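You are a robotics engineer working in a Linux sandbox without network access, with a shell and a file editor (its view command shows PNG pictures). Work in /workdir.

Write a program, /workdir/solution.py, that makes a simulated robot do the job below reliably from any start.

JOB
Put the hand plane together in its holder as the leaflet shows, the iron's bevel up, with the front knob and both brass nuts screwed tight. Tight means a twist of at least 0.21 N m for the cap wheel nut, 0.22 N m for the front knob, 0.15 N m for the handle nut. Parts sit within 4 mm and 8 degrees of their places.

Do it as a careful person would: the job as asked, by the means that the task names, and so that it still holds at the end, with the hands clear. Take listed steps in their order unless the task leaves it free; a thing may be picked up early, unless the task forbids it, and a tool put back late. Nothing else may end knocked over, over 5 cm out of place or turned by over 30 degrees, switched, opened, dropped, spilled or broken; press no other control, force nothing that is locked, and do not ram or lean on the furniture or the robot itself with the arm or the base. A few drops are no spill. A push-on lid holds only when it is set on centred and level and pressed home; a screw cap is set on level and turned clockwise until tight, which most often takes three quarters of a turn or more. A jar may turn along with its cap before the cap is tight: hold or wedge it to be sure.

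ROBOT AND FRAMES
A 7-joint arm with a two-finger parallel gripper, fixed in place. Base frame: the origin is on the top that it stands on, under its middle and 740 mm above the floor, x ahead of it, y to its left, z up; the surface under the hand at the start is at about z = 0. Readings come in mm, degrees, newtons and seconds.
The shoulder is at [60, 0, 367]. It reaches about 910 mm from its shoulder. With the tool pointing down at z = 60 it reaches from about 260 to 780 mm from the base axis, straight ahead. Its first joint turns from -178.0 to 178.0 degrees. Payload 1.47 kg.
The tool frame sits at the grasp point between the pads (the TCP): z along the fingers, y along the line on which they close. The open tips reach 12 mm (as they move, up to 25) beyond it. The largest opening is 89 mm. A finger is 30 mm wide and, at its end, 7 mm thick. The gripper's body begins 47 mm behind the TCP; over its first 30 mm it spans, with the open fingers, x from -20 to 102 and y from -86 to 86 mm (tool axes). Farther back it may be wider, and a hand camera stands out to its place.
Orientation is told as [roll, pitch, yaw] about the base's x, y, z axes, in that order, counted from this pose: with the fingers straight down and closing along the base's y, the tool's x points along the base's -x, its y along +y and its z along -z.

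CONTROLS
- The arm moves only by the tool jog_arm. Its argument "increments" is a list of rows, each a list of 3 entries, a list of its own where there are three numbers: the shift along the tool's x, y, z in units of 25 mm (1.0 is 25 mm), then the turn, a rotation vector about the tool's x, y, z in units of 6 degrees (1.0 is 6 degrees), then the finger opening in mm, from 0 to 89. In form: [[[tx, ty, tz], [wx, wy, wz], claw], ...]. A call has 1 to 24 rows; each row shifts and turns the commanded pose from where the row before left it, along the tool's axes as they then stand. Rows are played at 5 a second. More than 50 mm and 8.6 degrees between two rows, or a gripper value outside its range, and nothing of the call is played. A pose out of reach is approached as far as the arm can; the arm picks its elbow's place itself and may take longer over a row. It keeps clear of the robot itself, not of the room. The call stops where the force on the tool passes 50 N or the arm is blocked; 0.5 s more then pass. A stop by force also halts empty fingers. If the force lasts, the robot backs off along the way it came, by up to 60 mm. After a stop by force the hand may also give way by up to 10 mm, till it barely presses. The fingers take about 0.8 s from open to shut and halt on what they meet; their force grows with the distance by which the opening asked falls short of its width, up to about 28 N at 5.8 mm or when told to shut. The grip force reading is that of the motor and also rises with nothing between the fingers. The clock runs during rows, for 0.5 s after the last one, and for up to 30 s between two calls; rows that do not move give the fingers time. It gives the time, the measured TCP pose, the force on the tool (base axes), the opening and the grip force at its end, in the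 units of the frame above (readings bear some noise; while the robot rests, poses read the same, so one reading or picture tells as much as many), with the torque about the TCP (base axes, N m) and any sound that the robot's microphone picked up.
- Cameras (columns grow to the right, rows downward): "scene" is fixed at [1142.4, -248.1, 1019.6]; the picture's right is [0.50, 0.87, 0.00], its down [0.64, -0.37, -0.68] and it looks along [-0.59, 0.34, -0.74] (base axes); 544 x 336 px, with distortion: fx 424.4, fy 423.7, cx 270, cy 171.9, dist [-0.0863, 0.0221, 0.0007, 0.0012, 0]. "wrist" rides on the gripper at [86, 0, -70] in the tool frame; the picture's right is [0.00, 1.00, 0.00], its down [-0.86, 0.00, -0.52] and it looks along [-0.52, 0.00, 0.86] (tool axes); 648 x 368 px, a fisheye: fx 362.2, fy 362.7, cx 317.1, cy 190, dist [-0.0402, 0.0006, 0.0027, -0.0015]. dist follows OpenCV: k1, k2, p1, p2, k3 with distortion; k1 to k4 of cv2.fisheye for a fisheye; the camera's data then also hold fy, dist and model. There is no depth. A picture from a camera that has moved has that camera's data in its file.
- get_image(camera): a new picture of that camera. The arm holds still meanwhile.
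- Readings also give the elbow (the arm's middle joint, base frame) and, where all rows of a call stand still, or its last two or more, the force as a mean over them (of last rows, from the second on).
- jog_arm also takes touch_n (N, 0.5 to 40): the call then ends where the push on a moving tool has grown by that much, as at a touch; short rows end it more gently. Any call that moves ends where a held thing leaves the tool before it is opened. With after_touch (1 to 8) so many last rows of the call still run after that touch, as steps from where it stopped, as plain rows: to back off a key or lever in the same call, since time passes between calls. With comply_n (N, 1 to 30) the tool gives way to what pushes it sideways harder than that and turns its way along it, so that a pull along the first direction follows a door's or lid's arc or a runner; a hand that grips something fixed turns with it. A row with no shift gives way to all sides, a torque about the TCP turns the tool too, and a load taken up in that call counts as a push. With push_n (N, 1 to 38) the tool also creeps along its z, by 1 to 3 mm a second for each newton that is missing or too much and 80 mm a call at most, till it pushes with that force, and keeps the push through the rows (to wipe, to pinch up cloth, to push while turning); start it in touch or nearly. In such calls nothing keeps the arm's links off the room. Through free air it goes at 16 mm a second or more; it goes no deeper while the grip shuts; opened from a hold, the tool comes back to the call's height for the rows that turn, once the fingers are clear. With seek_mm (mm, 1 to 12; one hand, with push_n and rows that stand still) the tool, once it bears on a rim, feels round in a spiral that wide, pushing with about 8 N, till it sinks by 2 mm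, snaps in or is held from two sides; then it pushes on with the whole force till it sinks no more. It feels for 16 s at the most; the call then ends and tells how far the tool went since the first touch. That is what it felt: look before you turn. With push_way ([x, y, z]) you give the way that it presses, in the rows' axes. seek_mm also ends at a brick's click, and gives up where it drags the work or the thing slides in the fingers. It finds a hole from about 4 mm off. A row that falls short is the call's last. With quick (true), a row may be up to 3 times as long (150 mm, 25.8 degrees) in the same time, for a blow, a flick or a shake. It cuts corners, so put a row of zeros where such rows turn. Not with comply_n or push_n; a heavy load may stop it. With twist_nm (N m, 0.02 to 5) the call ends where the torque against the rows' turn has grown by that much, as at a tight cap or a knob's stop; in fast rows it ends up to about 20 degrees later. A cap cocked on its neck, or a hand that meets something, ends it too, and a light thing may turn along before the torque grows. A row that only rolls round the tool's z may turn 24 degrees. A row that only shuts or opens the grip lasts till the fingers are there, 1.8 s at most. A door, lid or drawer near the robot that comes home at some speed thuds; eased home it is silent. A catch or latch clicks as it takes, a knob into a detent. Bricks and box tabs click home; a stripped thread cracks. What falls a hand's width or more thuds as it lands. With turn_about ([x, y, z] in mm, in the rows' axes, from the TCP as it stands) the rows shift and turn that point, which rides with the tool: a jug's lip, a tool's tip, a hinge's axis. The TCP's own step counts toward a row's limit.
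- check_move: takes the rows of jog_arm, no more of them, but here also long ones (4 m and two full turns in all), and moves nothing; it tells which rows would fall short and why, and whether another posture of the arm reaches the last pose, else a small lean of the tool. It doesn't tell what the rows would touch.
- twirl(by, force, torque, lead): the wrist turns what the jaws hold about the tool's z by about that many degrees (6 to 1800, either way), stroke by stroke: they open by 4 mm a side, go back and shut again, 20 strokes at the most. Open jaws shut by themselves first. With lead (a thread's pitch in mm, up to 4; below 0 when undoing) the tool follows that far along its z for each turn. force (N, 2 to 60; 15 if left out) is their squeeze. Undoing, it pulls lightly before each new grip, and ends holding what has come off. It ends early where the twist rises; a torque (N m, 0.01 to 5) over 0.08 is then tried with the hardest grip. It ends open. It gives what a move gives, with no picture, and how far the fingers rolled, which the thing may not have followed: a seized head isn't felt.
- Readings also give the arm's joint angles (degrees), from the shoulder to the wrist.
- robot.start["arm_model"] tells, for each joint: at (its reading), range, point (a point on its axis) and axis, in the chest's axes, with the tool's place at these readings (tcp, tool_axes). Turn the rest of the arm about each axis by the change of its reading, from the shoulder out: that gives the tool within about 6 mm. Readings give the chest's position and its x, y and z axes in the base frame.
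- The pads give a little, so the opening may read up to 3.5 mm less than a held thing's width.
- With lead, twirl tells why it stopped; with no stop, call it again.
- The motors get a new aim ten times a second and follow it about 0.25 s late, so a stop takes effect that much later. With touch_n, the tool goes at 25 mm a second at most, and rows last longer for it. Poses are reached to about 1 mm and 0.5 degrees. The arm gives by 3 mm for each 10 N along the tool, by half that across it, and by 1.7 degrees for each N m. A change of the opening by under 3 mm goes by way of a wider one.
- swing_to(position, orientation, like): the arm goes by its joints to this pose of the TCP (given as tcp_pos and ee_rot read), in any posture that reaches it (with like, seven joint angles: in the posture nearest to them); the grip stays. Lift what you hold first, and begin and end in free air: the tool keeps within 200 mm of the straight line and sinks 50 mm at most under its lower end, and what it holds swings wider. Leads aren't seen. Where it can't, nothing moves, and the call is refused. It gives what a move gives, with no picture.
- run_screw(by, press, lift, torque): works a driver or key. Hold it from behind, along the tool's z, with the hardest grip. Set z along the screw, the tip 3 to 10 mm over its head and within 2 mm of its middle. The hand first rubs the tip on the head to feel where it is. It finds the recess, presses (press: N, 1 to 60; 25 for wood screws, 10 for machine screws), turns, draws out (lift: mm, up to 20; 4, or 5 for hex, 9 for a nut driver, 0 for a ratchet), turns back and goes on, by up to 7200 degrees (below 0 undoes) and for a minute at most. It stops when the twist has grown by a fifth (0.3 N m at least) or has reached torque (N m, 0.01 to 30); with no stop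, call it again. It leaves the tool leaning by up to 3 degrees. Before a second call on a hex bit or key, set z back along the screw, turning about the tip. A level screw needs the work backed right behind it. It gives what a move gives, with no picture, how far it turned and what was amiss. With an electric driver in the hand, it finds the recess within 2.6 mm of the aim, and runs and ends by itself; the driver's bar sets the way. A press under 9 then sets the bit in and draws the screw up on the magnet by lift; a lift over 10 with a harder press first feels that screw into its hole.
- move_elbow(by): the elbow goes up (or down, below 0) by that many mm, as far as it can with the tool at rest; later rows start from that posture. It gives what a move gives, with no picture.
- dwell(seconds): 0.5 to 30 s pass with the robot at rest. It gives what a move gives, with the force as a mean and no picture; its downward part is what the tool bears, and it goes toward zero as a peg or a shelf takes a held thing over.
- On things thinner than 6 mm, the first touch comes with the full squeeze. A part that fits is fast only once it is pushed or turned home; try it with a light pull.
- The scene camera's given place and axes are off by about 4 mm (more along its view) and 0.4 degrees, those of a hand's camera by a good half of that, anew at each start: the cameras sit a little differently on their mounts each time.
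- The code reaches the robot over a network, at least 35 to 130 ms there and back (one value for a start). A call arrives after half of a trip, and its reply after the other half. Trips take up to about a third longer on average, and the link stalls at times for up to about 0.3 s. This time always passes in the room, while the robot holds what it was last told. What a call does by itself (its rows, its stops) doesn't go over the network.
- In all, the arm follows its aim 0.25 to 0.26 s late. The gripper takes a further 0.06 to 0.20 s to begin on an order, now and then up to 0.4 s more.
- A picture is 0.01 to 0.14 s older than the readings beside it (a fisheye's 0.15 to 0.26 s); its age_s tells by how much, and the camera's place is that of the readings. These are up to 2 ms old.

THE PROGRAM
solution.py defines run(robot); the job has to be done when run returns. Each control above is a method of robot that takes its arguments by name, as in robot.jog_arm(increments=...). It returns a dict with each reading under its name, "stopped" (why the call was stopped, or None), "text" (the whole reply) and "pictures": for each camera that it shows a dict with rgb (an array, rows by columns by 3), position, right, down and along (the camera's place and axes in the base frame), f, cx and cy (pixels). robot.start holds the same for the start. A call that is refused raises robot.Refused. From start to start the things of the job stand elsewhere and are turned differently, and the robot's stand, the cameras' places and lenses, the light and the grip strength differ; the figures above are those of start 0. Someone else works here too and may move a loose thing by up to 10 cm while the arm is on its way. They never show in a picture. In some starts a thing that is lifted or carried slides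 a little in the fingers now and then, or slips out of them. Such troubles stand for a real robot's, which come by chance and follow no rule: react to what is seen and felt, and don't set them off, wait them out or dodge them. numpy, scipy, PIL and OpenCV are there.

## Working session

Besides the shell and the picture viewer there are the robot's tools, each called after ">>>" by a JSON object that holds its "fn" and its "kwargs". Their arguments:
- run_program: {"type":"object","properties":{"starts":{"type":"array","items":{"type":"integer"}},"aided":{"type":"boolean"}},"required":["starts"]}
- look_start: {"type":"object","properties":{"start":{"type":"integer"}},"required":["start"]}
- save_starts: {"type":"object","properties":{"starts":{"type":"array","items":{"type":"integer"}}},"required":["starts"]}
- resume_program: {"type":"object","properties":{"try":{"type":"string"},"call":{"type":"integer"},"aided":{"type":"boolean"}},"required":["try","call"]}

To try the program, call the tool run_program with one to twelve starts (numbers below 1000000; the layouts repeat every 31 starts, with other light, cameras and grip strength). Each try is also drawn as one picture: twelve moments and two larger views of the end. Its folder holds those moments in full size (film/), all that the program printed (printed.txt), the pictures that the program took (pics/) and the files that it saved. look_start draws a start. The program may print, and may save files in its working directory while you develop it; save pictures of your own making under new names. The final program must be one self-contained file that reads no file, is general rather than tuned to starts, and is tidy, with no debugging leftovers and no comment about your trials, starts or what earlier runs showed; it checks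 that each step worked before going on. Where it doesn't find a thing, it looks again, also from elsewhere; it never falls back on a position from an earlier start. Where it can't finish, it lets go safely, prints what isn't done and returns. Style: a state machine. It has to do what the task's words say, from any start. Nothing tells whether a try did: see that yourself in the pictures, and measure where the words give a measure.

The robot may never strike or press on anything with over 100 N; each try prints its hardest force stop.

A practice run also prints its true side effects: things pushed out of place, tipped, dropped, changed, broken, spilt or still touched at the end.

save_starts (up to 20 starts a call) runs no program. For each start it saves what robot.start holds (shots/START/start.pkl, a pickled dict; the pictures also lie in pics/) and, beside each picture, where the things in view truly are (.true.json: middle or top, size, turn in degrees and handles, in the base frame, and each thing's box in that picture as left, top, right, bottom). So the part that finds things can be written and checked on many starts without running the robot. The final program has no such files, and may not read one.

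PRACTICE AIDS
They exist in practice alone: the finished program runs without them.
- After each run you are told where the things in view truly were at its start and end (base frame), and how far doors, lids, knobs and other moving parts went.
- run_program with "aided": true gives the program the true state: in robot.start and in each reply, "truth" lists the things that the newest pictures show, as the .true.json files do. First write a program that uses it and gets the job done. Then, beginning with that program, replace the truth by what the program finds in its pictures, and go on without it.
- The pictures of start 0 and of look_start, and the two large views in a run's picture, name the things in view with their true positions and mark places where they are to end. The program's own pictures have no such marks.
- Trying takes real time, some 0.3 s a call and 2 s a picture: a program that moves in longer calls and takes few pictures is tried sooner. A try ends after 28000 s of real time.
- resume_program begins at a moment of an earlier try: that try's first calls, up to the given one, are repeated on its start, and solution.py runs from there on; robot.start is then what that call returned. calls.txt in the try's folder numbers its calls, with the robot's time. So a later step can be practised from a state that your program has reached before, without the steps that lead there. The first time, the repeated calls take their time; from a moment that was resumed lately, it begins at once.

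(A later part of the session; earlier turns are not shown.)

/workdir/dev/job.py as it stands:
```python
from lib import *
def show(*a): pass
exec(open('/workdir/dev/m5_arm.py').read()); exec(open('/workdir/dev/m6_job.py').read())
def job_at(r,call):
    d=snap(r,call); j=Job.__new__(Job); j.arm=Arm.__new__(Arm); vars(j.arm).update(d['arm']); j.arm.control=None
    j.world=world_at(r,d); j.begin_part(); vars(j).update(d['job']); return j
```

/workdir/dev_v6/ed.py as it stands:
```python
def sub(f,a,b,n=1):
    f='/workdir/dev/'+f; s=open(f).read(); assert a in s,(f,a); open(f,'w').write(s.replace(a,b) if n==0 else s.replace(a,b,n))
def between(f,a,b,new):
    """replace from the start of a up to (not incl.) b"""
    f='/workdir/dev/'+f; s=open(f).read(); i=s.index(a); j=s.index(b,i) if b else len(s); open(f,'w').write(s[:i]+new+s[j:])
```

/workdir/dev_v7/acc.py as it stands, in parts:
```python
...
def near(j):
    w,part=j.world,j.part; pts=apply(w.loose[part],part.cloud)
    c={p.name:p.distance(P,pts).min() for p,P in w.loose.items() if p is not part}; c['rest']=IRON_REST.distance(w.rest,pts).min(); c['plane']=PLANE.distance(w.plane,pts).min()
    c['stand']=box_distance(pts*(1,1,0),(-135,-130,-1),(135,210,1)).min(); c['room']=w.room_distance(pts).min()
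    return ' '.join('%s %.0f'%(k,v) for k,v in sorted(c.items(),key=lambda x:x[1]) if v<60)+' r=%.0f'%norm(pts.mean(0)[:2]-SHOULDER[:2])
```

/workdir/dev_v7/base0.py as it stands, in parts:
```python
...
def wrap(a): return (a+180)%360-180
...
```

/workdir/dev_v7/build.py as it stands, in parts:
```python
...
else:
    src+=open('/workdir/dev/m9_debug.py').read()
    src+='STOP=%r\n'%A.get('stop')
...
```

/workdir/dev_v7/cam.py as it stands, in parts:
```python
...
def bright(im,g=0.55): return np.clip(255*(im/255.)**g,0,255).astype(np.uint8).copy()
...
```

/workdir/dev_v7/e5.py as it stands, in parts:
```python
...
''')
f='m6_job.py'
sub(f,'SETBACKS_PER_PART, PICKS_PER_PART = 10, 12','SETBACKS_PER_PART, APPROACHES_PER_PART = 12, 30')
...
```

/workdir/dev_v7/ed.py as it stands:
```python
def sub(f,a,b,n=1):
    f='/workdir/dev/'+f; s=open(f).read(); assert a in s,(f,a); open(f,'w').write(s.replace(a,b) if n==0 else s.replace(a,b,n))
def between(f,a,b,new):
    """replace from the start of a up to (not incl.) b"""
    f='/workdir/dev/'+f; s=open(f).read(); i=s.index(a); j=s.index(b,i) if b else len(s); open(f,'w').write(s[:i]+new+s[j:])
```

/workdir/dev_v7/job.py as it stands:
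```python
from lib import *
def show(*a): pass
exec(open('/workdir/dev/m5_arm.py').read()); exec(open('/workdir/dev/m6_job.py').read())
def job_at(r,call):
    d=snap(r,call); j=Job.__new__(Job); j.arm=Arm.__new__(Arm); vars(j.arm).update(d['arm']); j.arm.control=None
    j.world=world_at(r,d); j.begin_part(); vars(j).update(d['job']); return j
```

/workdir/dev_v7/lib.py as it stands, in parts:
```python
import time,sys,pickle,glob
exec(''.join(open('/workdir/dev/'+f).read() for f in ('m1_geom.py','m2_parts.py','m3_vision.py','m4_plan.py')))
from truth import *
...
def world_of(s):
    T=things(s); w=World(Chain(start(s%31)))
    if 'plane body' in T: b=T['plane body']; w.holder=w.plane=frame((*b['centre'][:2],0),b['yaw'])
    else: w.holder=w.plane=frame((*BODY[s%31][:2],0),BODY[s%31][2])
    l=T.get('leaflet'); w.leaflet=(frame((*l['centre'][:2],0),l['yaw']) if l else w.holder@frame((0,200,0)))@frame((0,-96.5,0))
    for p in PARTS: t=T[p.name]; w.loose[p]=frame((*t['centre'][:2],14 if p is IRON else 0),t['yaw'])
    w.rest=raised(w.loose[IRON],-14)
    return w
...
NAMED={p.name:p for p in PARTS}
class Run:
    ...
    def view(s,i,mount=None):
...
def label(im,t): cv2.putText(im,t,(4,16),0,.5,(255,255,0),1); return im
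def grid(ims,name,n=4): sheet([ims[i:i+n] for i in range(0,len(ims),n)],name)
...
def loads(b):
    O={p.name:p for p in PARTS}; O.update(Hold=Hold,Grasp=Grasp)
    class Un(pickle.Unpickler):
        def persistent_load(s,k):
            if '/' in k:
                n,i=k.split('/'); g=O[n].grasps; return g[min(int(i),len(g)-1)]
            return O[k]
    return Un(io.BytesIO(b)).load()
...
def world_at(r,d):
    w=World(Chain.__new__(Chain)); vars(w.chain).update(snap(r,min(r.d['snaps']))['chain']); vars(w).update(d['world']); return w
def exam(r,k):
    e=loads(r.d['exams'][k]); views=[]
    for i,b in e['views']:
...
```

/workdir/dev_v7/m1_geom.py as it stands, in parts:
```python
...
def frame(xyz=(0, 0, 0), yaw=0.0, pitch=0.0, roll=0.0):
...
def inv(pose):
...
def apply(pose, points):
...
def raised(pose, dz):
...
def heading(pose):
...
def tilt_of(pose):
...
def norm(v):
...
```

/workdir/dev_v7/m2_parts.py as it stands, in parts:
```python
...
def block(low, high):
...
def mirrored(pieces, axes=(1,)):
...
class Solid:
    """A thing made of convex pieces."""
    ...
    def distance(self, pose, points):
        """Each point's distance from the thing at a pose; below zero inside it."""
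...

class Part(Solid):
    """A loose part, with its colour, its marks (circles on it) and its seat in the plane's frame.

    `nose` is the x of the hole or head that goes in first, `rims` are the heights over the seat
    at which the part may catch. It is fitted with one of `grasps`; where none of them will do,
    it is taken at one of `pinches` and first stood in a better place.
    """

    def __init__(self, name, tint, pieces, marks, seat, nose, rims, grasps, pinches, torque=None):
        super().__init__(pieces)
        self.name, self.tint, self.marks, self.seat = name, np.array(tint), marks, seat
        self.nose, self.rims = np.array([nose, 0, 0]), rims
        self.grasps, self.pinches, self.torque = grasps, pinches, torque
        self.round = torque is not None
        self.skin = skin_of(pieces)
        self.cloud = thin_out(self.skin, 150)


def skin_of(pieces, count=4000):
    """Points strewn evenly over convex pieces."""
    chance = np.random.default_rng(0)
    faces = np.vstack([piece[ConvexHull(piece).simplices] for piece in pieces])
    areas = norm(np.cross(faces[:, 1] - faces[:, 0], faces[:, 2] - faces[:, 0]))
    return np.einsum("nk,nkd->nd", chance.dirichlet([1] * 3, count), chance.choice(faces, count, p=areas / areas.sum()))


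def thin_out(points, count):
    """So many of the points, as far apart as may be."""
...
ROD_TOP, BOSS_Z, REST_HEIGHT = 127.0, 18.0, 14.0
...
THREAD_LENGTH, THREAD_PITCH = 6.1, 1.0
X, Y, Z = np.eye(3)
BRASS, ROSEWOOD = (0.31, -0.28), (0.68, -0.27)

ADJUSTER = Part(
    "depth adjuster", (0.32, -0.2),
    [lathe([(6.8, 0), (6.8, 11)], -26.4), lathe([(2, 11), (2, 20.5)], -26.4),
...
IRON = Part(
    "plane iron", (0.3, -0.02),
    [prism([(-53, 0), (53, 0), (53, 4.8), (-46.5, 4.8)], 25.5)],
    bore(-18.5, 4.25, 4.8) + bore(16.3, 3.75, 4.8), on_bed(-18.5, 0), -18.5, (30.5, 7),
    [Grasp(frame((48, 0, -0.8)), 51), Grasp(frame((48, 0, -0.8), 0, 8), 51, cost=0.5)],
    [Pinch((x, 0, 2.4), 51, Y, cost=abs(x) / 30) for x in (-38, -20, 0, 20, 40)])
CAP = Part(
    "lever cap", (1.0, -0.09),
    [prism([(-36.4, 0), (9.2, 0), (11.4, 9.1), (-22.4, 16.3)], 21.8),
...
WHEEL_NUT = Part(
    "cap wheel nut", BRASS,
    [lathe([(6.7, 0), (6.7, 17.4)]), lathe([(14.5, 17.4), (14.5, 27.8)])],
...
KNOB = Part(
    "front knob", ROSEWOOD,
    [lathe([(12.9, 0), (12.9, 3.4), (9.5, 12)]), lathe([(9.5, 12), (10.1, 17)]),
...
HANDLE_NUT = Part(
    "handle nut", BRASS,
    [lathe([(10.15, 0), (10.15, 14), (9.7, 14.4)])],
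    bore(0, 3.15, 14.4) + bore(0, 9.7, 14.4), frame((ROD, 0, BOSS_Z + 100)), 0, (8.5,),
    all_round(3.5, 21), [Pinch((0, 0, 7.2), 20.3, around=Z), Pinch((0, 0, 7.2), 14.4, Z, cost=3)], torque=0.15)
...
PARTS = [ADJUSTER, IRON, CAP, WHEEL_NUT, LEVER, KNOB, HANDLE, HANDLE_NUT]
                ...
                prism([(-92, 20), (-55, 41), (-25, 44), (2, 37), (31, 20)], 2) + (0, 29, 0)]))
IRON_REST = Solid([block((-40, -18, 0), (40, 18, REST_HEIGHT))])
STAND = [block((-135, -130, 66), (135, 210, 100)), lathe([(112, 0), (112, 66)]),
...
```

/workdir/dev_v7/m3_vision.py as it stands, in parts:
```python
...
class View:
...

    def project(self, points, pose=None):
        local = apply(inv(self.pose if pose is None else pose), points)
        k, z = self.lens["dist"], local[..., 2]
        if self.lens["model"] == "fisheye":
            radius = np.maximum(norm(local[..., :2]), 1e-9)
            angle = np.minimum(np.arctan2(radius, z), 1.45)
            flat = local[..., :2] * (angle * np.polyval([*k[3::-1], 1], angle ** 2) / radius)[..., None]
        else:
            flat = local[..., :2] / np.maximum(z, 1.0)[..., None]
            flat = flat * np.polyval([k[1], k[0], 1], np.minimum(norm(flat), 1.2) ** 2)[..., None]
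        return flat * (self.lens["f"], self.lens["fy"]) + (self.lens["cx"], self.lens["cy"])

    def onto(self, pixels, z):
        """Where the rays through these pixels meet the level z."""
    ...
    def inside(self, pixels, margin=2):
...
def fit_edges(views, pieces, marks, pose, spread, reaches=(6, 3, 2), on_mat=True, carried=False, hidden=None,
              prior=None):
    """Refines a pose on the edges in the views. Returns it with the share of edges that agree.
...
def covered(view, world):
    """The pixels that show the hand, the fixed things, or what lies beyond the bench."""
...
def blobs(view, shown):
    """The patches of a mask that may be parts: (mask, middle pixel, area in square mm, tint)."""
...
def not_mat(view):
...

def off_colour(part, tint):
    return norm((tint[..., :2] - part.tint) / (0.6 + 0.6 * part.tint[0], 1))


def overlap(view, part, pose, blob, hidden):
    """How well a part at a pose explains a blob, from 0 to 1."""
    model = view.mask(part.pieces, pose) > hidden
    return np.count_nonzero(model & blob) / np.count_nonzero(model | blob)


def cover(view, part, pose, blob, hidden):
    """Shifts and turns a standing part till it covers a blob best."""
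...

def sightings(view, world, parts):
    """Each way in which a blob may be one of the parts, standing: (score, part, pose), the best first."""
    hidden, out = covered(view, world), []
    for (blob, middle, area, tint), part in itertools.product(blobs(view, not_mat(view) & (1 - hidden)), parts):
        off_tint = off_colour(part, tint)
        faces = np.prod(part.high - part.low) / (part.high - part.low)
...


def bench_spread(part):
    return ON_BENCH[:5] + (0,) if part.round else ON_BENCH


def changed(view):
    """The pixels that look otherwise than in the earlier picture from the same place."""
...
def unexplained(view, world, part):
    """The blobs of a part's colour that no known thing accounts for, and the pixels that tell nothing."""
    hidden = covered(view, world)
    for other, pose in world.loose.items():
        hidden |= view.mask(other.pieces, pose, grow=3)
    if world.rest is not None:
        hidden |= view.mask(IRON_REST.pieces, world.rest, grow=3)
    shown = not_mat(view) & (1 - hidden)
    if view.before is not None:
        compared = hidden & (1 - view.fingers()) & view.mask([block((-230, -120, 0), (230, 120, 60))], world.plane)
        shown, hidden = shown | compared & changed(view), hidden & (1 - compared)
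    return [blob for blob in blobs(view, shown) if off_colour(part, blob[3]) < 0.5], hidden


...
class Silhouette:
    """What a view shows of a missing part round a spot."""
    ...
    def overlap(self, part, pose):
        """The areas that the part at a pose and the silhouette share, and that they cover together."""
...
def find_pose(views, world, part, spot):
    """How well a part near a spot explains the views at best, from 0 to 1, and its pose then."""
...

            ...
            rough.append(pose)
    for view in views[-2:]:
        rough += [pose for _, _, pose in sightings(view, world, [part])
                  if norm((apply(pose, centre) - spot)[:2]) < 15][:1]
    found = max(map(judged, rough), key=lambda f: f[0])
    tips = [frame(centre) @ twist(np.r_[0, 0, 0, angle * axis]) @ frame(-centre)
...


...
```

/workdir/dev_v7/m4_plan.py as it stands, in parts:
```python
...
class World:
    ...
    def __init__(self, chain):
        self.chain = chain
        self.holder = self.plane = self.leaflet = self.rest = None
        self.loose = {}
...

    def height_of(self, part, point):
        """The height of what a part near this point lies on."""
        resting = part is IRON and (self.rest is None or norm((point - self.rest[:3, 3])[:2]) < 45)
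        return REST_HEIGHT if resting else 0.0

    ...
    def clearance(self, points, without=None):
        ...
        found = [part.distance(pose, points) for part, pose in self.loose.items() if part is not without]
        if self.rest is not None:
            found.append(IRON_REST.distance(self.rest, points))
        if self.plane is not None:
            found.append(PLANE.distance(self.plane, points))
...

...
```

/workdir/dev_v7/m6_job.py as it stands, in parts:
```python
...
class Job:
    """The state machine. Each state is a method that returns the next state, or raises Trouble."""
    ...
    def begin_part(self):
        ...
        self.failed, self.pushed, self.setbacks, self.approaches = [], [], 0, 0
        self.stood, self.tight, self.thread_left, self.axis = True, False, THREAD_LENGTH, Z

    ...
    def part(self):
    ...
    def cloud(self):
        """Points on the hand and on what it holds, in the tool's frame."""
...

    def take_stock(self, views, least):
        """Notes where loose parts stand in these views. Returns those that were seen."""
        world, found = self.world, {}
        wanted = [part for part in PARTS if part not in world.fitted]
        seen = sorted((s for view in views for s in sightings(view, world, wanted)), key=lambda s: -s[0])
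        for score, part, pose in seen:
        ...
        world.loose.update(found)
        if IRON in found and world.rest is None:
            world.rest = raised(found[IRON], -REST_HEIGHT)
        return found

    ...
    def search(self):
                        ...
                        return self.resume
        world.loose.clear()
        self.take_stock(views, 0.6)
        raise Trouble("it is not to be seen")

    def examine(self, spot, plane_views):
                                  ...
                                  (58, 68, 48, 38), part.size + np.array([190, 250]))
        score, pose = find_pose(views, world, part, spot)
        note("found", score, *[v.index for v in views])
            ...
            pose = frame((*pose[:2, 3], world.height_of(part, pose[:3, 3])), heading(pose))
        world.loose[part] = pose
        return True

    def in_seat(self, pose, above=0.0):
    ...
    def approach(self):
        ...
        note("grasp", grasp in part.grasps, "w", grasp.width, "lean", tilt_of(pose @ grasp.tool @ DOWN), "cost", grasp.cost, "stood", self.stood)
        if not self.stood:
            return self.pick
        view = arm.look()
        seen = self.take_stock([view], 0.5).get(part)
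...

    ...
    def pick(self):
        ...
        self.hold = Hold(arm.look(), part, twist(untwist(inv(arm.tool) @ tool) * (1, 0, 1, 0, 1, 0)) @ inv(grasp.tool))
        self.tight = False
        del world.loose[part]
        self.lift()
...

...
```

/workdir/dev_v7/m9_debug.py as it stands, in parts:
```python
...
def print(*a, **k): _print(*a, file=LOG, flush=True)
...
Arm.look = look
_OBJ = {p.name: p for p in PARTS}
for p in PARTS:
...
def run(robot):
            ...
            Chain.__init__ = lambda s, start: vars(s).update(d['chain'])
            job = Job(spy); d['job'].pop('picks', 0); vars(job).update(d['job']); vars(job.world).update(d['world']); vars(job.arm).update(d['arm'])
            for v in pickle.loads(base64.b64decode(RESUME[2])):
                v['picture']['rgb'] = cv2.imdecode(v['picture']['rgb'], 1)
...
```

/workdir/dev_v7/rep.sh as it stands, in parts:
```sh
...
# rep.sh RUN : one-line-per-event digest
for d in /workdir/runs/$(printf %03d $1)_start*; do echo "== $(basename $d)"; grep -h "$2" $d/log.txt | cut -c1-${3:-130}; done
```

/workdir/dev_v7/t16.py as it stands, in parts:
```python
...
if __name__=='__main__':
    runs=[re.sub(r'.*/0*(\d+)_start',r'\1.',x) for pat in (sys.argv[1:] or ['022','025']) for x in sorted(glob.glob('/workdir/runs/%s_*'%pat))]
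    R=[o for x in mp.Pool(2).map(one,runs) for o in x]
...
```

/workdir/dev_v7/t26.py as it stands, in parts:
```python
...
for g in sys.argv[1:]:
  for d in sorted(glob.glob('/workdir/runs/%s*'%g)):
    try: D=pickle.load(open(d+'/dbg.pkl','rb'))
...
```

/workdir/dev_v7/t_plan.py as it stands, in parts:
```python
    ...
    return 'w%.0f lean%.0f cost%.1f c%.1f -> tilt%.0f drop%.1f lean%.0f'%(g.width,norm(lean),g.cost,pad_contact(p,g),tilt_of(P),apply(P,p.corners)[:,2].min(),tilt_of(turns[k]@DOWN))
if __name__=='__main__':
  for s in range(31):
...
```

```bash
cd /workdir/dev; cat > e14.py <<'E'
from ed import *
f='m2_parts.py'
between(f,'class Part(Solid):','def skin_of','''class Thing(Solid):
    """A loose thing, with the colours of its materials and its marks (circles on it)."""

    def __init__(self, name, colours, pieces, marks=()):
        super().__init__(pieces)
        self.name, self.colours, self.marks, self.round = name, colours, marks, False
        self.skin = skin_of(pieces)
        self.cloud = thin_out(self.skin, 150)

    def looks_like(self, other):
        return any(colour in other.colours for colour in self.colours)


class Part(Thing):
    """A part of the plane, with its seat in the plane's frame.

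    `nose` is the x of the hole or head that goes in first, `rims` are the heights over the seat
    at which the part may catch. It is fitted with one of `grasps`; where none of them will do,
    it is taken at one of `pinches` and first stood in a better place.
    """

    def __init__(self, name, colours, pieces, marks, seat, nose, rims, grasps, pinches, torque=None):
        super().__init__(name, colours, pieces, marks)
        self.seat, self.nose, self.rims = seat, np.array([nose, 0, 0]), rims
        self.grasps, self.pinches, self.torque = grasps, pinches, torque
        self.round = torque is not None


''')
sub(f,'BRASS, ROSEWOOD = (0.31, -0.28), (0.68, -0.27)','STEEL, PINE, BRASS, ROSEWOOD, RED = COLOURS = (0.3, -0.01), (0.36, -0.12), (0.32, -0.3), (0.68, -0.27), (1.0, -0.09)')
sub(f,'"depth adjuster", (0.32, -0.2),','"depth adjuster", [STEEL, BRASS],')
sub(f,'"plane iron", (0.3, -0.02),','"plane iron", [STEEL],')
sub(f,'"lever cap", (1.0, -0.09),','"lever cap", [RED],')
sub(f,'", BRASS,','", [BRASS],',0)
sub(f,'", ROSEWOOD,','", [ROSEWOOD],',0)
sub(f,'IRON_REST = Solid([block((-40, -18, 0), (40, 18, REST_HEIGHT))])','''IRON_REST = Thing("iron's rest", [PINE], [block((-39.5, -17.5, 0), (39.5, 17.5, 3.5))]
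                  + mirrored([block((26, -17.5, 3.5), (35, 17.5, REST_HEIGHT))], (0,)))''')
f='m3_vision.py'
sub(f,'''    def project(self, points, pose=None):''','''    @functools.cached_property
    def material(self):
        """For each pixel, the index of the nearest of the known colours."""
        return np.uint8(norm(self.tint[..., None, :2] - np.float32(COLOURS)).argmin(-1))

    def project(self, points, pose=None):''')
between(f,'def off_colour','def overlap','''def off_colour(thing, tint):
    own = np.mean(thing.colours, 0)
    return norm((tint[:2] - own) / (0.6 + 0.6 * own[0], 1))


def foreign(view, thing):
    """The pixels that clearly show something of another material than the thing's."""
    alike = np.isin(view.material, [COLOURS.index(colour) for colour in thing.colours]) | (view.rgb[..., 0] > 252)
    square = np.ones((5, 5), np.uint8)
    own, other = (cv2.morphologyEx(not_mat(view) & kind, cv2.MORPH_OPEN, square) for kind in (alike, ~alike))
    for mask, _, area, _ in blobs(view, other):
        other[mask] = area > 200
    return cv2.dilate(other, square) & (1 - own)


''')
between(f,'def sightings','def bench_spread','''def sightings(view, world, things):
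    """Each way in which a blob may be one of the things, standing: (score, thing, pose), the best first."""
    fixed, out = covered(view, world), []
    for thing in things:
        hidden, faces = fixed | foreign(view, thing), np.prod(thing.high - thing.low) / (thing.high - thing.low)
        for blob, middle, area, tint in blobs(view, not_mat(view) & (1 - hidden)):
            off_tint = off_colour(thing, tint)
            if off_tint < 0.42 and 0.2 * faces.min() < area < 1.6 * faces.max():
                place = view.onto(middle, world.height_of(thing, view.onto(middle, 10)) + thing.cloud[:, 2].mean())
                out += [(score - 0.6 * max(off_tint - 0.15, 0), thing, pose)
                        for score, pose in stand_on(view, thing, place, blob, hidden)]
    return sorted(out, key=lambda s: -s[0])


def stand_on(view, thing, place, blob, hidden):
    """The scores and poses of a standing thing that is fitted to a blob, one for each way round."""
    tries = [frame(place, yaw) @ frame(-thing.cloud.mean(0)) for yaw in range(0, 360, 360 if thing.round else 15)]
    tries.sort(key=lambda pose: -overlap(view, thing, pose, blob, hidden))
    if overlap(view, thing, tries[0], blob, hidden) < 0.35:
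        return
    others = [pose for pose in tries if abs(wrap(heading(pose) - heading(tries[0]))) > 100]
    for pose in tries[:1] + others[:1]:
        pose, share = fit_edges([view], thing.pieces, thing.marks, cover(view, thing, pose, blob, hidden),
                                bench_spread(thing), (4, 3, 2), hidden=[hidden])
        whole = view.mask(thing.pieces, pose)
        visible = np.count_nonzero(whole > hidden) / max(np.count_nonzero(whole), 1)
        visible *= np.mean(view.inside(view.project(apply(pose, thing.cloud)), 0))
        yield (0.6 * overlap(view, thing, pose, blob, hidden) + 0.4 * share) * min(1.0, 0.3 + 0.8 * visible), pose


''')
sub(f,'''    if world.rest is not None:
        hidden |= view.mask(IRON_REST.pieces, world.rest, grow=3)
    shown = not_mat(view) & (1 - hidden)
''','''    strange = foreign(view, part)
    hidden |= strange
    shown = not_mat(view) & (1 - hidden)
''')
sub(f,'shown | compared & changed(view), hidden','shown | compared & changed(view) & (1 - strange), hidden')
f='m4_plan.py'
sub(f,'self.holder = self.plane = self.leaflet = self.rest = None','self.holder = self.plane = self.leaflet = None')
sub(f,'''        resting = part is IRON and (self.rest is None or norm((point - self.rest[:3, 3])[:2]) < 45)
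''','''        rest = self.loose.get(IRON_REST)
        resting = part is IRON and (rest is None or norm((point - rest[:3, 3])[:2]) < 35)
''')
sub(f,'''        if self.rest is not None:
            found.append(IRON_REST.distance(self.rest, points))
''','')
f='m6_job.py'
sub(f,'''    def take_stock(self, views, least):
        """Notes where loose parts stand in these views. Returns those that were seen."""
        world, found = self.world, {}
        wanted = [part for part in PARTS if part not in world.fitted]
''','''    def take_stock(self, views, least, wanted=PARTS):
        """Notes where loose things stand in these views. Returns those that were seen."""
        world, found = self.world, {}
        wanted = [thing for thing in wanted if thing not in world.fitted]
''')
sub(f,'''        if IRON in found and world.rest is None:
            world.rest = raised(found[IRON], -REST_HEIGHT)
''','''        if IRON in found:
            world.loose.setdefault(IRON_REST, raised(found[IRON], -REST_HEIGHT))
''')
sub(f,'''        world.loose.clear()
        self.take_stock''','''        world.loose = {other: pose for other, pose in world.loose.items() if not other.looks_like(self.part)}
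        self.take_stock''')
sub(f,'''        score, pose = find_pose(views''','''        self.take_stock(views[-3:], 0.7, [other for other in world.loose if not other.looks_like(part)])
        score, pose = find_pose(views''')
sub(f,'''        world.loose[part] = pose
        return True
''','''        world.loose[part], self.examined = pose, True
        return True
''')
sub(f,'''        if not self.stood:
            return self.pick
''','''        if self.examined:
            return self.pick
''')
sub(f,"self.stood, self.tight, self.thread_left, self.axis = True, False, THREAD_LENGTH, Z","self.stood, self.examined, self.tight = True, False, False\n        self.thread_left, self.axis = THREAD_LENGTH, Z")
sub(f,"        self.tight = False\n        del world","        self.tight = self.examined = False\n        del world")
sub('m9_debug.py',"_OBJ = {p.name: p for p in PARTS}","_OBJ = {p.name: p for p in PARTS + [IRON_REST]}")
sub('m9_debug.py',"vars(job.arm).update(d['arm'])","vars(job.arm).update(d['arm'])\n            if getattr(job.world, 'rest', None) is not None: job.world.loose[IRON_REST] = vars(job.world).pop('rest')")
sub('lib.py',"w.rest=raised(w.loose[IRON],-14)","w.loose[IRON_REST]=raised(w.loose[IRON],-14)")
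sub('lib.py',"O={p.name:p for p in PARTS}","O={p.name:p for p in PARTS+[IRON_REST]}")
sub('lib.py',"vars(w).update(d['world']); return w","vars(w).update(d['world'])\n    if getattr(w,'rest',None) is not None: w.loose[IRON_REST]=vars(w).pop('rest')\n    return w")
sub('acc.py',"c['rest']=IRON_REST.distance(w.rest,pts).min(); ","")
E
python3 e14.py && (time python3 t16.py 036 039 041) 2>&1 | cut -c1-220
```

```text
adjuster approach 46 good [0.   0.75 0.76 0.77] med 0.83 bad [0.64 0.69 0.69] lost [('36.15', 15)]
   survey good [0.75 0.77 0.79 0.79] bad [0.6  0.61 0.63] lost []
ane iron approach 54 good [0.76 0.77 0.78 0.78] med 0.93 bad [0.8  0.81 0.81] lost [('39.84', 27), ('41.97', 27)]
   survey good [0.81 0.82 0.82 0.84] bad [0.91 0.91 0.91] lost []
ever cap approach 46 good [0.85 0.88 0.88 0.88] med 0.93 bad [0.54 0.55 0.59] lost []
   survey good [0.82 0.82 0.85 0.87] bad [0.62 0.63 0.63] lost []
heel nut approach 42 good [0.74 0.89 0.9  0.9 ] med 0.93 bad [0.51 0.52 0.6 ] lost []
   survey good [0.83 0.83 0.85 0.85] bad [0.59 0.6  0.62] lost []
th lever approach 44 good [0.7  0.83 0.86 0.9 ] med 0.94 bad [0.75 0.75 0.77] lost []
   survey good [0.   0.   0.   0.47] bad [0.76 0.76 0.77] lost [('36.75', [0.47, 0.58]), ('36.76', [0.0, 0.56]), ('39.76', [0.0, 0.51]), ('39.90', [0.67, 0.73]), ('41.98', [0.0, 0.55])]
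ont knob approach 39 good [0.88 0.92 0.93 0.93] med 0.95 bad [0.47 0.49 0.49] lost []
   survey good [0.94 0.95 0.95 0.96] bad [0.54 0.57 0.58] lost []
e handle approach 48 good [0.8  0.82 0.83 0.83] med 0.87 bad [0.79 0.79 0.83] lost [('41.96', 86)]
   survey good [0.79 0.81 0.84 0.84] bad [0.84 0.91 0.96] lost [('41.92', [0.95, 0.96])]
ndle nut approach 47 good [0.43 0.87 0.88 0.89] med 0.92 bad [0 0 0] lost [('36.79', 104)]
   survey good [0.79 0.79 0.8  0.81] bad [0.81 0.82 0.85] lost [('41.94', [0.81, 0.82])]

real	1m14.805s
user	2m18.904s
sys	0m1.285s
```

```bash
cd /workdir/dev; cat > z7.py <<'E'
from lib import *
ims=[]; C=np.uint8([(120,120,255),(0,200,200),(255,220,0),(150,60,0),(255,0,0)])
for run,i,name in eval(sys.argv[1]):
    r=Run(run); p=NAMED[name]
    idx=[i] if i is not None else [k for k,d in enumerate(r.d['views']) if d['state'].startswith('survey')]
    for i in idx:
        v=r.view(i); t=r.d['views'][i]['truth'].get(name)
        if not t: continue
        c=v.project(np.array(t['centre'],float))
        if not v.inside(c): continue
        c=c.astype(int); h=40
        crop=lambda a:cv2.resize(np.pad(a,((h,h),(h,h),(0,0)))[c[1]:c[1]+2*h,c[0]:c[0]+2*h],None,fx=3,fy=3,interpolation=cv2.INTER_NEAREST)
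        m=C[v.material]*not_mat(v)[...,None]; m[v.rgb[...,0]>252]=255; f=foreign(v,p)>0; m[f]//=2
        ims+=[label(crop(np.uint8(v.rgb)),'%s %d'%(run,i)),crop(m)]; print(run,i,v.rgb[c[1],c[0]],v.tint[c[1],c[0]])
grid(ims,'o',8)
E
python3 z7.py "[('36.15',15,'depth adjuster'),('36.79',104,'handle nut'),('36.75',None,'mouth lever'),('36.76',None,'mouth lever'),('41.98',None,'mouth lever')]"
```

```text
36.15 15 [136. 128. 110.] [ 0.33 -0.08 -0.18]
36.79 104 [198. 195. 174.] [ 0.23 -0.03  0.27]
36.75 1 [252. 252. 253.] [0.26 0.08 0.72]
36.76 1 [229. 229. 229.] [0.22 0.06 0.77]
(243, 1944, 3)
```

View /workdir/pics/o.png

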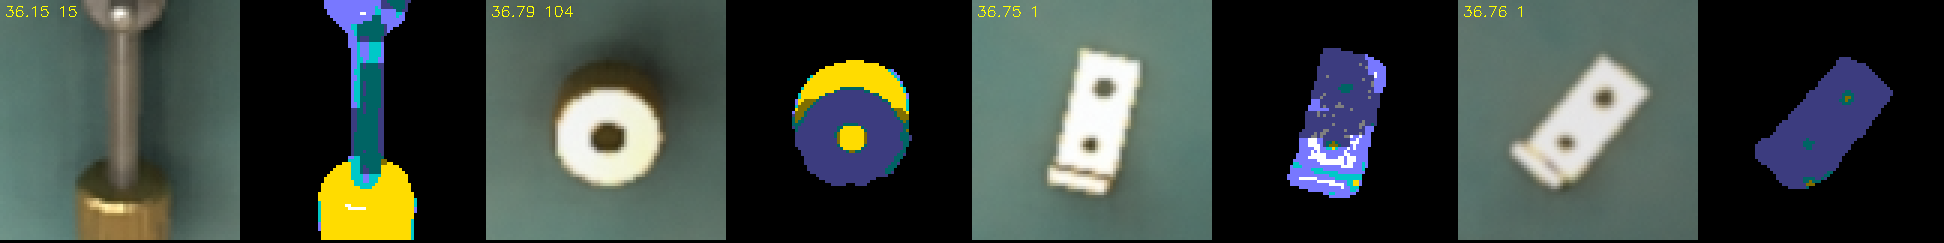

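```bash
cd /workdir/dev; cat > e15.py <<'E'
from ed import *
f='m3_vision.py'
between(f,'    @functools.cached_property\n    def material','    def project(self','''    @functools.cached_property
    def patches(self):
        """For each material, the pixels that clearly show it. Small pale patches may be glare and do not count."""
        red, blue, out = self.tint[..., 0], self.tint[..., 1], {}
        kinds = np.select([red + blue > 0.68, red > 0.55, blue < -0.23, blue < -0.065], range(4), 4)
        for kind, colour in enumerate((RED, ROSEWOOD, BRASS, PINE, STEEL)):
            shown = cv2.morphologyEx(not_mat(self) & (kinds == kind), cv2.MORPH_OPEN, np.ones((5, 5), np.uint8))
            least = 1300 if colour in (PINE, STEEL) else 200
            out[colour] = sum((mask for mask, _, area, _ in blobs(self, shown) if area > least), 0 * shown)
        return out

''')
between(f,'def foreign','def overlap','''def foreign(view, thing):
    """The pixels that show something of another material than the thing's."""
    own = sum(view.patches[colour] for colour in thing.colours)
    return cv2.dilate(sum(view.patches.values()) - own, np.ones((5, 5), np.uint8)) & (1 - own)


''')
sub('m2_parts.py','STEEL, PINE, BRASS, ROSEWOOD, RED = COLOURS = (0.3, -0.01), (0.36, -0.12), (0.32, -0.3),','STEEL, PINE, BRASS, ROSEWOOD, RED = (0.3, -0.02), (0.35, -0.12), (0.31, -0.28),')
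E
python3 e15.py && (time python3 t16.py 036 039 041) 2>&1 | cut -c1-220
```

```text
adjuster approach 46 good [0.75 0.76 0.77 0.78] med 0.84 bad [0.64 0.66 0.69] lost []
   survey good [0.75 0.77 0.79 0.79] bad [0.6  0.61 0.63] lost []
ane iron approach 54 good [0.76 0.77 0.78 0.78] med 0.93 bad [0.8  0.81 0.82] lost [('39.84', 27), ('41.97', 27)]
   survey good [0.81 0.83 0.84 0.84] bad [0.91 0.91 0.91] lost [('36.30', [0.81, 0.82])]
ever cap approach 46 good [0.85 0.87 0.88 0.88] med 0.92 bad [0.54 0.55 0.61] lost []
   survey good [0.8  0.82 0.85 0.87] bad [0.62 0.63 0.63] lost []
heel nut approach 42 good [0.87 0.87 0.88 0.88] med 0.91 bad [0.51 0.57 0.6 ] lost []
   survey good [0.83 0.83 0.85 0.85] bad [0.59 0.6  0.62] lost []
th lever approach 44 good [0.82 0.86 0.9  0.9 ] med 0.93 bad [0.76 0.76 0.77] lost []
   survey good [0.   0.67 0.71 0.8 ] bad [0.76 0.76 0.77] lost [('39.90', [0.67, 0.73]), ('41.98', [0.0, 0.73])]
ont knob approach 39 good [0.88 0.93 0.93 0.93] med 0.95 bad [0.48 0.49 0.49] lost []
   survey good [0.94 0.95 0.95 0.96] bad [0.57 0.57 0.58] lost []
e handle approach 48 good [0.81 0.81 0.82 0.82] med 0.87 bad [0.78 0.79 0.84] lost [('41.96', 86)]
   survey good [0.79 0.84 0.84 0.84] bad [0.84 0.91 0.96] lost [('41.92', [0.95, 0.96])]
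ndle nut approach 47 good [0.85 0.86 0.86 0.87] med 0.92 bad [0.39 0.4  0.56] lost []
   survey good [0.79 0.79 0.8  0.81] bad [0.71 0.72 0.75] lost []

real	1m11.491s
user	2m14.694s
sys	0m0.830s
```

```bash
cd /workdir/dev; cat > t40.py <<'E'
from job import *
import job as J, lib, multiprocessing as mp
J.note=lib.note=lambda *a:None
def one(n):
    try: r=Run(n)
    except Exception: return []
    old=dict((int(a),float(b)) for a,b in re.findall(r'exam (\d+)\n(?:.*hypothesis.*\n)*\s+found (\S+)',open(r.dir+'/log.txt').read()))
    out=[]; seen=set()
    for k in range(len(r.d['exams'])):
        e=loads(r.d['exams'][k]); t=e['truth']
        if not t: continue
        key=(e['part'].name,tuple(t['centre']),tuple(np.round(e['spot'][:2]/30)))
        if key in seen: continue
        seen.add(key)
        views,w,p,spot,t=exam(r,k)
        j=Job.__new__(Job); j.world=w; j.begin_part(); before=dict(w.loose)
        f=j.take_stock(views[-3:],0.7,[o for o in w.loose if not o.looks_like(p)])
        moved=['%s %.0f'%(o.name[-5:],norm((f[o]-before[o])[:3,3])) for o in f if norm((f[o]-before[o])[:3,3])>5]
        sc,pose=find_pose(views,w,p,spot); there=norm((spot-t['centre'])[:2])<45
        err=99 if pose is None else norm(apply(pose,p.middle)-t['centre'])
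        dt=99 if pose is None else min(abs(tilt_of(pose)-t['tilt']),abs(180-tilt_of(pose)-t['tilt']) if p in (HANDLE_NUT,IRON) else 99)
        out.append((n,k,p.name[-8:],there,old.get(k,0),sc,err,dt,moved))
    return out
if __name__=='__main__':
    runs=[re.sub(r'.*/0*(\d+)_start',r'\1.',x) for pat in sys.argv[1:] for x in sorted(glob.glob('/workdir/runs/%s*'%pat))]
    R=[o for x in mp.Pool(2).map(one,runs,1) for o in x]; pickle.dump(R,open('t40.pkl','wb'))
    T=[o for o in R if o[3]]
    print(len(R),len(T),'old mean %.3f new %.3f'%(np.mean([o[4] for o in T]),np.mean([o[5] for o in T])),'old<.5',sum(o[4]<.5 for o in T),'new<.5',sum(o[5]<.5 for o in T))
    for o in R:
        if (o[3] and (o[5]<.6 or o[6]>4 or o[7]>7 or abs(o[5]-o[4])>.12)) or (not o[3] and o[5]>.45): print('%s %d %s there=%d old %.2f new %.2f err %.0f dtilt %.0f'%o[:8],*o[8])
E
time timeout 570 python3 t40.py 042
```

```text
185 170 old mean 0.840 new 0.870 old<.5 9 new<.5 1
42.101 1 adjuster there=1 old 0.78 new 0.78 err 1 dtilt 10
42.101 6 ever cap there=1 old 0.93 new 0.93 err 2 dtilt 11
42.101 11 th lever there=1 old 0.77 new 0.69 err 16 dtilt 99
42.101 15 e handle there=0 old 0.94 new 0.94 err 0 dtilt 0
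42.103 4 ane iron there=1 old 0.80 new 0.94 err 1 dtilt 2  rest 19
42.103 6 ane iron there=1 old 0.38 new 0.92 err 1 dtilt 1  rest 37
42.103 7 ane iron there=0 old 0.34 new 0.96 err 0 dtilt 1  rest 37
42.103 8 ane iron there=1 old 0.35 new 0.90 err 0 dtilt 0  rest 37
42.103 9 ane iron there=0 old 0.32 new 0.93 err 1 dtilt 0  rest 37
42.103 19 ane iron there=1 old 0.34 new 0.93 err 1 dtilt 0  rest 37
42.104 0 adjuster there=1 old 0.66 new 0.35 err 29 dtilt 81 andle 7
42.104 7 ever cap there=1 old 0.94 new 0.94 err 2 dtilt 11
42.105 4 ever cap there=1 old 0.96 new 0.96 err 1 dtilt 11
42.106 8 ever cap there=1 old 0.87 new 0.87 err 1 dtilt 12
42.106 9 ever cap there=1 old 0.86 new 0.85 err 1 dtilt 12
42.106 10 ever cap there=1 old 0.86 new 0.86 err 1 dtilt 11
42.106 11 ever cap there=1 old 0.85 new 0.85 err 1 dtilt 12
42.106 12 ever cap there=0 old 0.84 new 0.84 err 1 dtilt 12
42.106 13 ever cap there=1 old 0.94 new 0.94 err 2 dtilt 8
42.107 3 ever cap there=1 old 0.94 new 0.95 err 1 dtilt 10
42.107 4 ever cap there=1 old 0.96 new 0.96 err 1 dtilt 10
42.108 2 ane iron there=1 old 0.98 new 0.85 err 1 dtilt 0
42.108 5 ever cap there=1 old 0.97 new 0.97 err 1 dtilt 10
42.108 14 ndle nut there=1 old 0.74 new 0.54 err 3 dtilt 66  rest 50
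42.108 15 ndle nut there=1 old 0.62 new 0.56 err 5 dtilt 55  rest 51
42.108 16 ndle nut there=1 old 0.65 new 0.60 err 1 dtilt 74
42.108 17 ndle nut there=1 old 0.66 new 0.65 err 1 dtilt 71  rest 54
42.110 3 adjuster there=1 old 0.79 new 0.79 err 1 dtilt 18
42.110 9 ever cap there=1 old 0.92 new 0.94 err 1 dtilt 8
42.110 10 ever cap there=1 old 0.97 new 0.97 err 1 dtilt 11
42.110 17 ont knob there=1 old 0.76 new 0.88 err 1 dtilt 0
42.111 4 ane iron there=0 old 0.47 new 0.92 err 0 dtilt 0 lever 8 andle 17
42.111 5 ane iron there=1 old 0.45 new 0.91 err 1 dtilt 0 lever 8 andle 16
42.111 8 ane iron there=1 old 0.43 new 0.90 err 1 dtilt 1 lever 7 andle 16
42.111 9 ane iron there=0 old 0.68 new 0.89 err 1 dtilt 0 lever 8 andle 16
42.111 10 ane iron there=1 old 0.47 new 0.91 err 1 dtilt 1 lever 7 andle 17
42.111 11 ane iron there=0 old 0.42 new 0.92 err 0 dtilt 0 lever 7 andle 18
42.111 13 ane iron there=1 old 0.43 new 0.91 err 1 dtilt 0 lever 7 andle 17
42.111 16 ane iron there=0 old 0.39 new 0.92 err 1 dtilt 1 lever 8 andle 17
42.111 17 ane iron there=1 old 0.36 new 0.91 err 1 dtilt 1
42.111 22 ane iron there=1 old 0.36 new 0.90 err 1 dtilt 1
42.99 6 ever cap there=0 old 0.27 new 0.85 err 2 dtilt 10 lever 6
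42.99 7 ever cap there=0 old 0.32 new 0.86 err 2 dtilt 10 lever 7
42.99 8 ever cap there=1 old 0.73 new 0.84 err 2 dtilt 11 lever 6
42.99 9 heel nut there=1 old 0.58 new 0.81 err 1 dtilt 1
real	5m51.795s
user	10m41.904s
sys	0m19.221s
```

```bash
cd /workdir/dev; cat > z8.py <<'E'
from job import *
import job as J, lib
J.note=lib.note=lambda *a:None
ims=[]
for run,k in eval(sys.argv[1]):
    r=Run(run); views,w,p,spot,t=exam(r,k)
    j=Job.__new__(Job); j.world=w; j.begin_part()
    j.take_stock(views[-3:],0.7,[o for o in w.loose if not o.looks_like(p)])
    sc,pose=find_pose(views,w,p,spot); print(run,k,sc,t['centre'],t['yaw'],t['tilt'],apply(pose,p.middle),tilt_of(pose))
    row=[]
    for v in views:
        s=Silhouette(v,w,p,np.array(t['centre'],float)); c=v.project(np.array(t['centre'],float)).astype(int); h=53
        im=cv2.resize(bright(v.rgb,.7),None,fx=3,fy=3,interpolation=cv2.INTER_CUBIC)
        big=lambda m:cv2.resize(np.uint8(m),None,fx=3,fy=3,interpolation=cv2.INTER_NEAREST)
        for m,col in ((s.hidden,(255,0,255)),(s.shown,(255,255,0)),(v.mask(p.pieces,pose),(0,255,0))): cv2.drawContours(im,cv2.findContours(big(m),cv2.RETR_LIST,cv2.CHAIN_APPROX_NONE)[0],-1,col,1)
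        row.append(label(np.pad(im,((3*h,3*h),(3*h,3*h),(0,0)))[3*c[1]:3*c[1]+6*h,3*c[0]:3*c[0]+6*h].copy(),'%s %d'%(run,v.index)))
    ims+=row+[row[0]*0]*(6-len(row))
grid(ims,'o',6)
E
python3 z8.py "[('42.104',0),('42.101',11),('42.108',14),('42.108',17)]"
```

```text
42.104 0 0.3514355994089692 [479.0, 208.0, 16.0] 0.0 0 [500.92 207.73  35.11] 80.86701910242165
42.101 11 0.6858697998790473 [333.0, 350.0, 28.0] -3.0 0 [332.84 349.72  12.1 ] 177.94371552930048
42.108 14 0.5394082210880046 [613.0, 371.0, 26.0] 43.0 0 [612.49 372.13  28.46] 114.04314234313694
42.108 17 0.6478828085529935 [653.0, 383.0, 22.0] 80.0 0 [653.94 383.01  22.37] 70.97321662025792
(1284, 1926, 3)
```

View /workdir/pics/o.png

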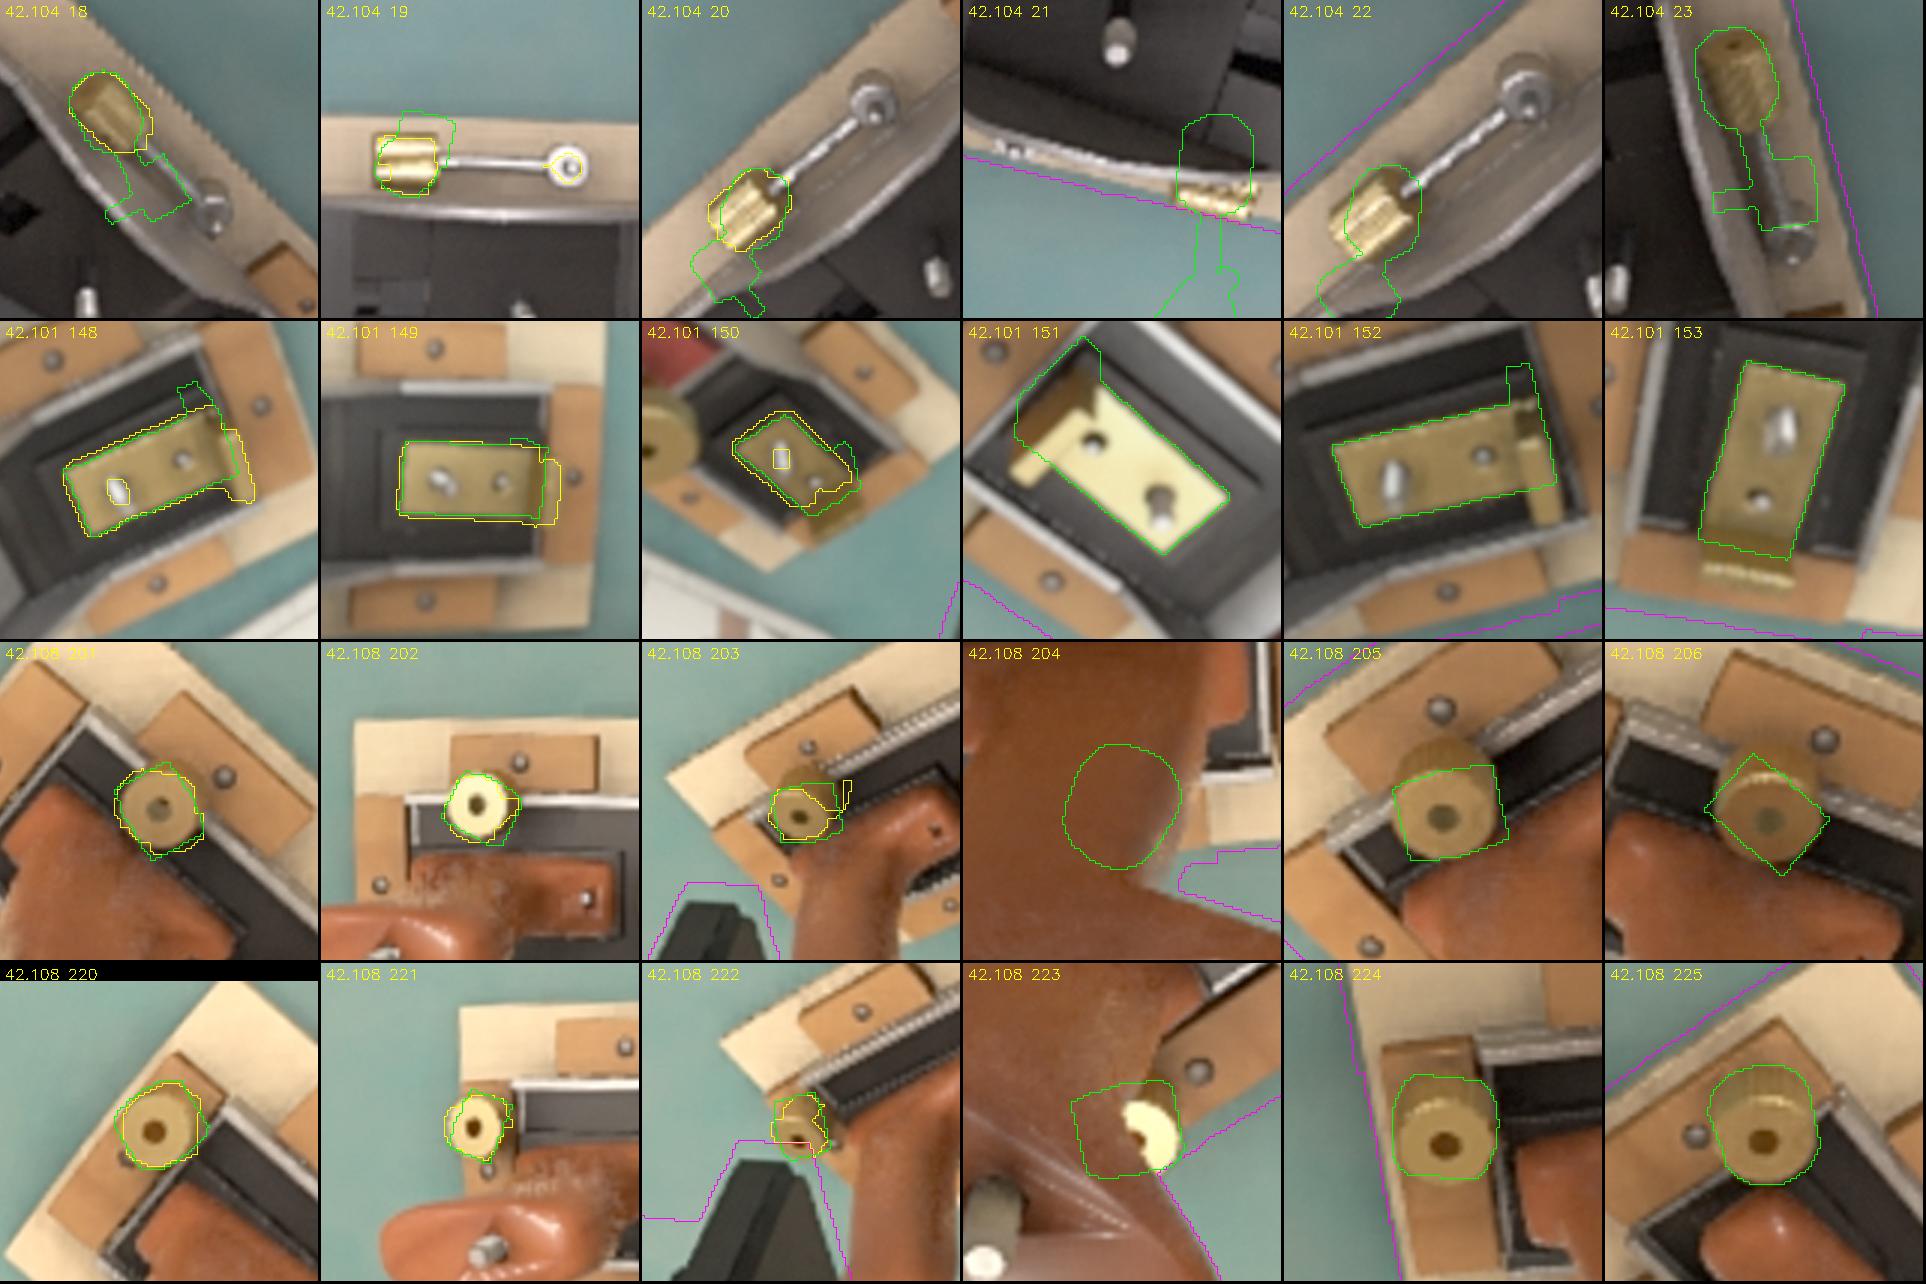

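```bash
cd /workdir/dev; cat > e16.py <<'E'
from ed import *
f='m3_vision.py'
sub(f,'''    hidden = covered(view, world)
    for other, pose in world.loose.items():
        hidden |= view.mask(other.pieces, pose, grow=3)
    strange = foreign(view, part)
    hidden |= strange
''','''    hidden = covered(view, world) | foreign(view, part)
    for other, pose in world.loose.items():
        hidden |= view.mask(other.pieces, pose, grow=3)
''')
sub(f,'changed(view) & (1 - strange), hidden','changed(view), hidden')
sub(f,'''    for view in views[-2:]:
        rough += [pose for _, _, pose in sightings(view, world, [part])
                  if norm((apply(pose, centre) - spot)[:2]) < 15][:1]
''','''    likely = [world.plane @ part.seat] + [frame(places[0]) @ frame(-centre)] * part.round
    likely += [pose for view in views[-2:] for _, _, pose in sightings(view, world, [part])]
    rough += [pose for pose in likely if norm((apply(pose, centre) - spot)[:2]) < 15][:4]
''')
E
python3 e16.py; sed -i 's/or abs(o\[5\]-o\[4\])>.12)/or o[5]-o[4]<-.06)/; s/o\[7\]>7/o[7]>(13 if "cap" in o[2] else 7)/; s/(not o\[3\] and o\[5\]>.45)/(not o[3] and o[5]>.45 and o[6]>4)/' t40.py;  time timeout 570 python3 t40.py 042_start104 042_start101 042_start108 042_start106 042_start109
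```

```text
79 77 old mean 0.858 new 0.864 old<.5 0 new<.5 0
42.101 1 adjuster there=1 old 0.78 new 0.78 err 1 dtilt 10
real	2m26.102s
user	4m41.823s
sys	0m5.961s
```

```bash
cd /workdir/dev; cat > z9.py <<'E'
from lib import *
for pats in (['029','033','036','039','041'],['042']):
  n=0; on=[]
  for x in sorted(y for pat in pats for y in glob.glob('/workdir/runs/%s_*'%pat)):
    try: r=Run(re.sub(r'.*/0*(\d+)_start',r'\1.',x))
    except Exception: continue
    seen=set()
    for b in r.d['exams']:
        e=loads(b); p=e['part']
        if p.name in seen: continue
        seen.add(p.name); n+=1
        c=np.array(e['truth']['centre'],float) if e['truth'] else e['spot']
        l=apply(inv(e['world']['plane']),c)
        if abs(l[0])<185 and abs(l[1])<75: on.append((r.start,p.name[-8:],l.round().tolist()))
  print(pats,n,len(on)); [print('  ',*o) for o in on]
E
python3 z9.py; python3 -c "import mujoco" 
```

```text
['029', '033', '036', '039', '041'] 80 13
   0 adjuster [29.0, -1.0, 22.0]
   1 adjuster [-93.0, 25.0, 21.0]
   16 adjuster [27.0, 5.0, 31.0]
   67 heel nut [30.0, -74.0, 10.0]
   72 heel nut [55.0, 3.0, 25.0]
   76 e handle [169.0, 46.0, 23.0]
   15 ever cap [-148.0, 72.0, 14.0]
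   75 adjuster [74.0, -48.0, 17.0]
   75 ndle nut [105.0, 1.0, 125.0]
   76 heel nut [-79.0, 20.0, 27.0]
   75 e handle [183.0, 67.0, 16.0]
   75 ndle nut [161.0, -28.0, 22.0]
   93 ane iron [-162.0, -59.0, 11.0]
['042'] 63 24
   101 adjuster [15.0, 1.0, 27.0]
   102 adjuster [-77.0, -70.0, 10.0]
   103 adjuster [-122.0, 3.0, 28.0]
   104 adjuster [-21.0, -42.0, 16.0]
   104 ane iron [73.0, -50.0, 17.0]
   104 ever cap [-30.0, -10.0, 56.0]
   104 heel nut [-24.0, -16.0, 53.0]
   105 adjuster [-99.0, -74.0, 10.0]
   105 ane iron [-183.0, -59.0, 10.0]
   105 ever cap [-153.0, 3.0, 27.0]
   105 heel nut [-76.0, 8.0, 30.0]
   105 th lever [-74.0, -63.0, 18.0]
   106 heel nut [-69.0, 2.0, 27.0]
   107 adjuster [22.0, 2.0, 29.0]
   107 heel nut [-116.0, -71.0, 14.0]
   108 adjuster [-15.0, -69.0, 14.0]
   108 ndle nut [113.0, -29.0, 26.0]
   109 adjuster [-54.0, -8.0, 27.0]
   110 adjuster [69.0, -45.0, 17.0]
   110 ane iron [-91.0, -67.0, 11.0]
   110 ever cap [-155.0, 13.0, 27.0]
   110 e handle [17.0, -73.0, 16.0]
   111 ane iron [-143.0, -67.0, 11.0]
   99 adjuster [22.0, 1.0, 29.0]
```

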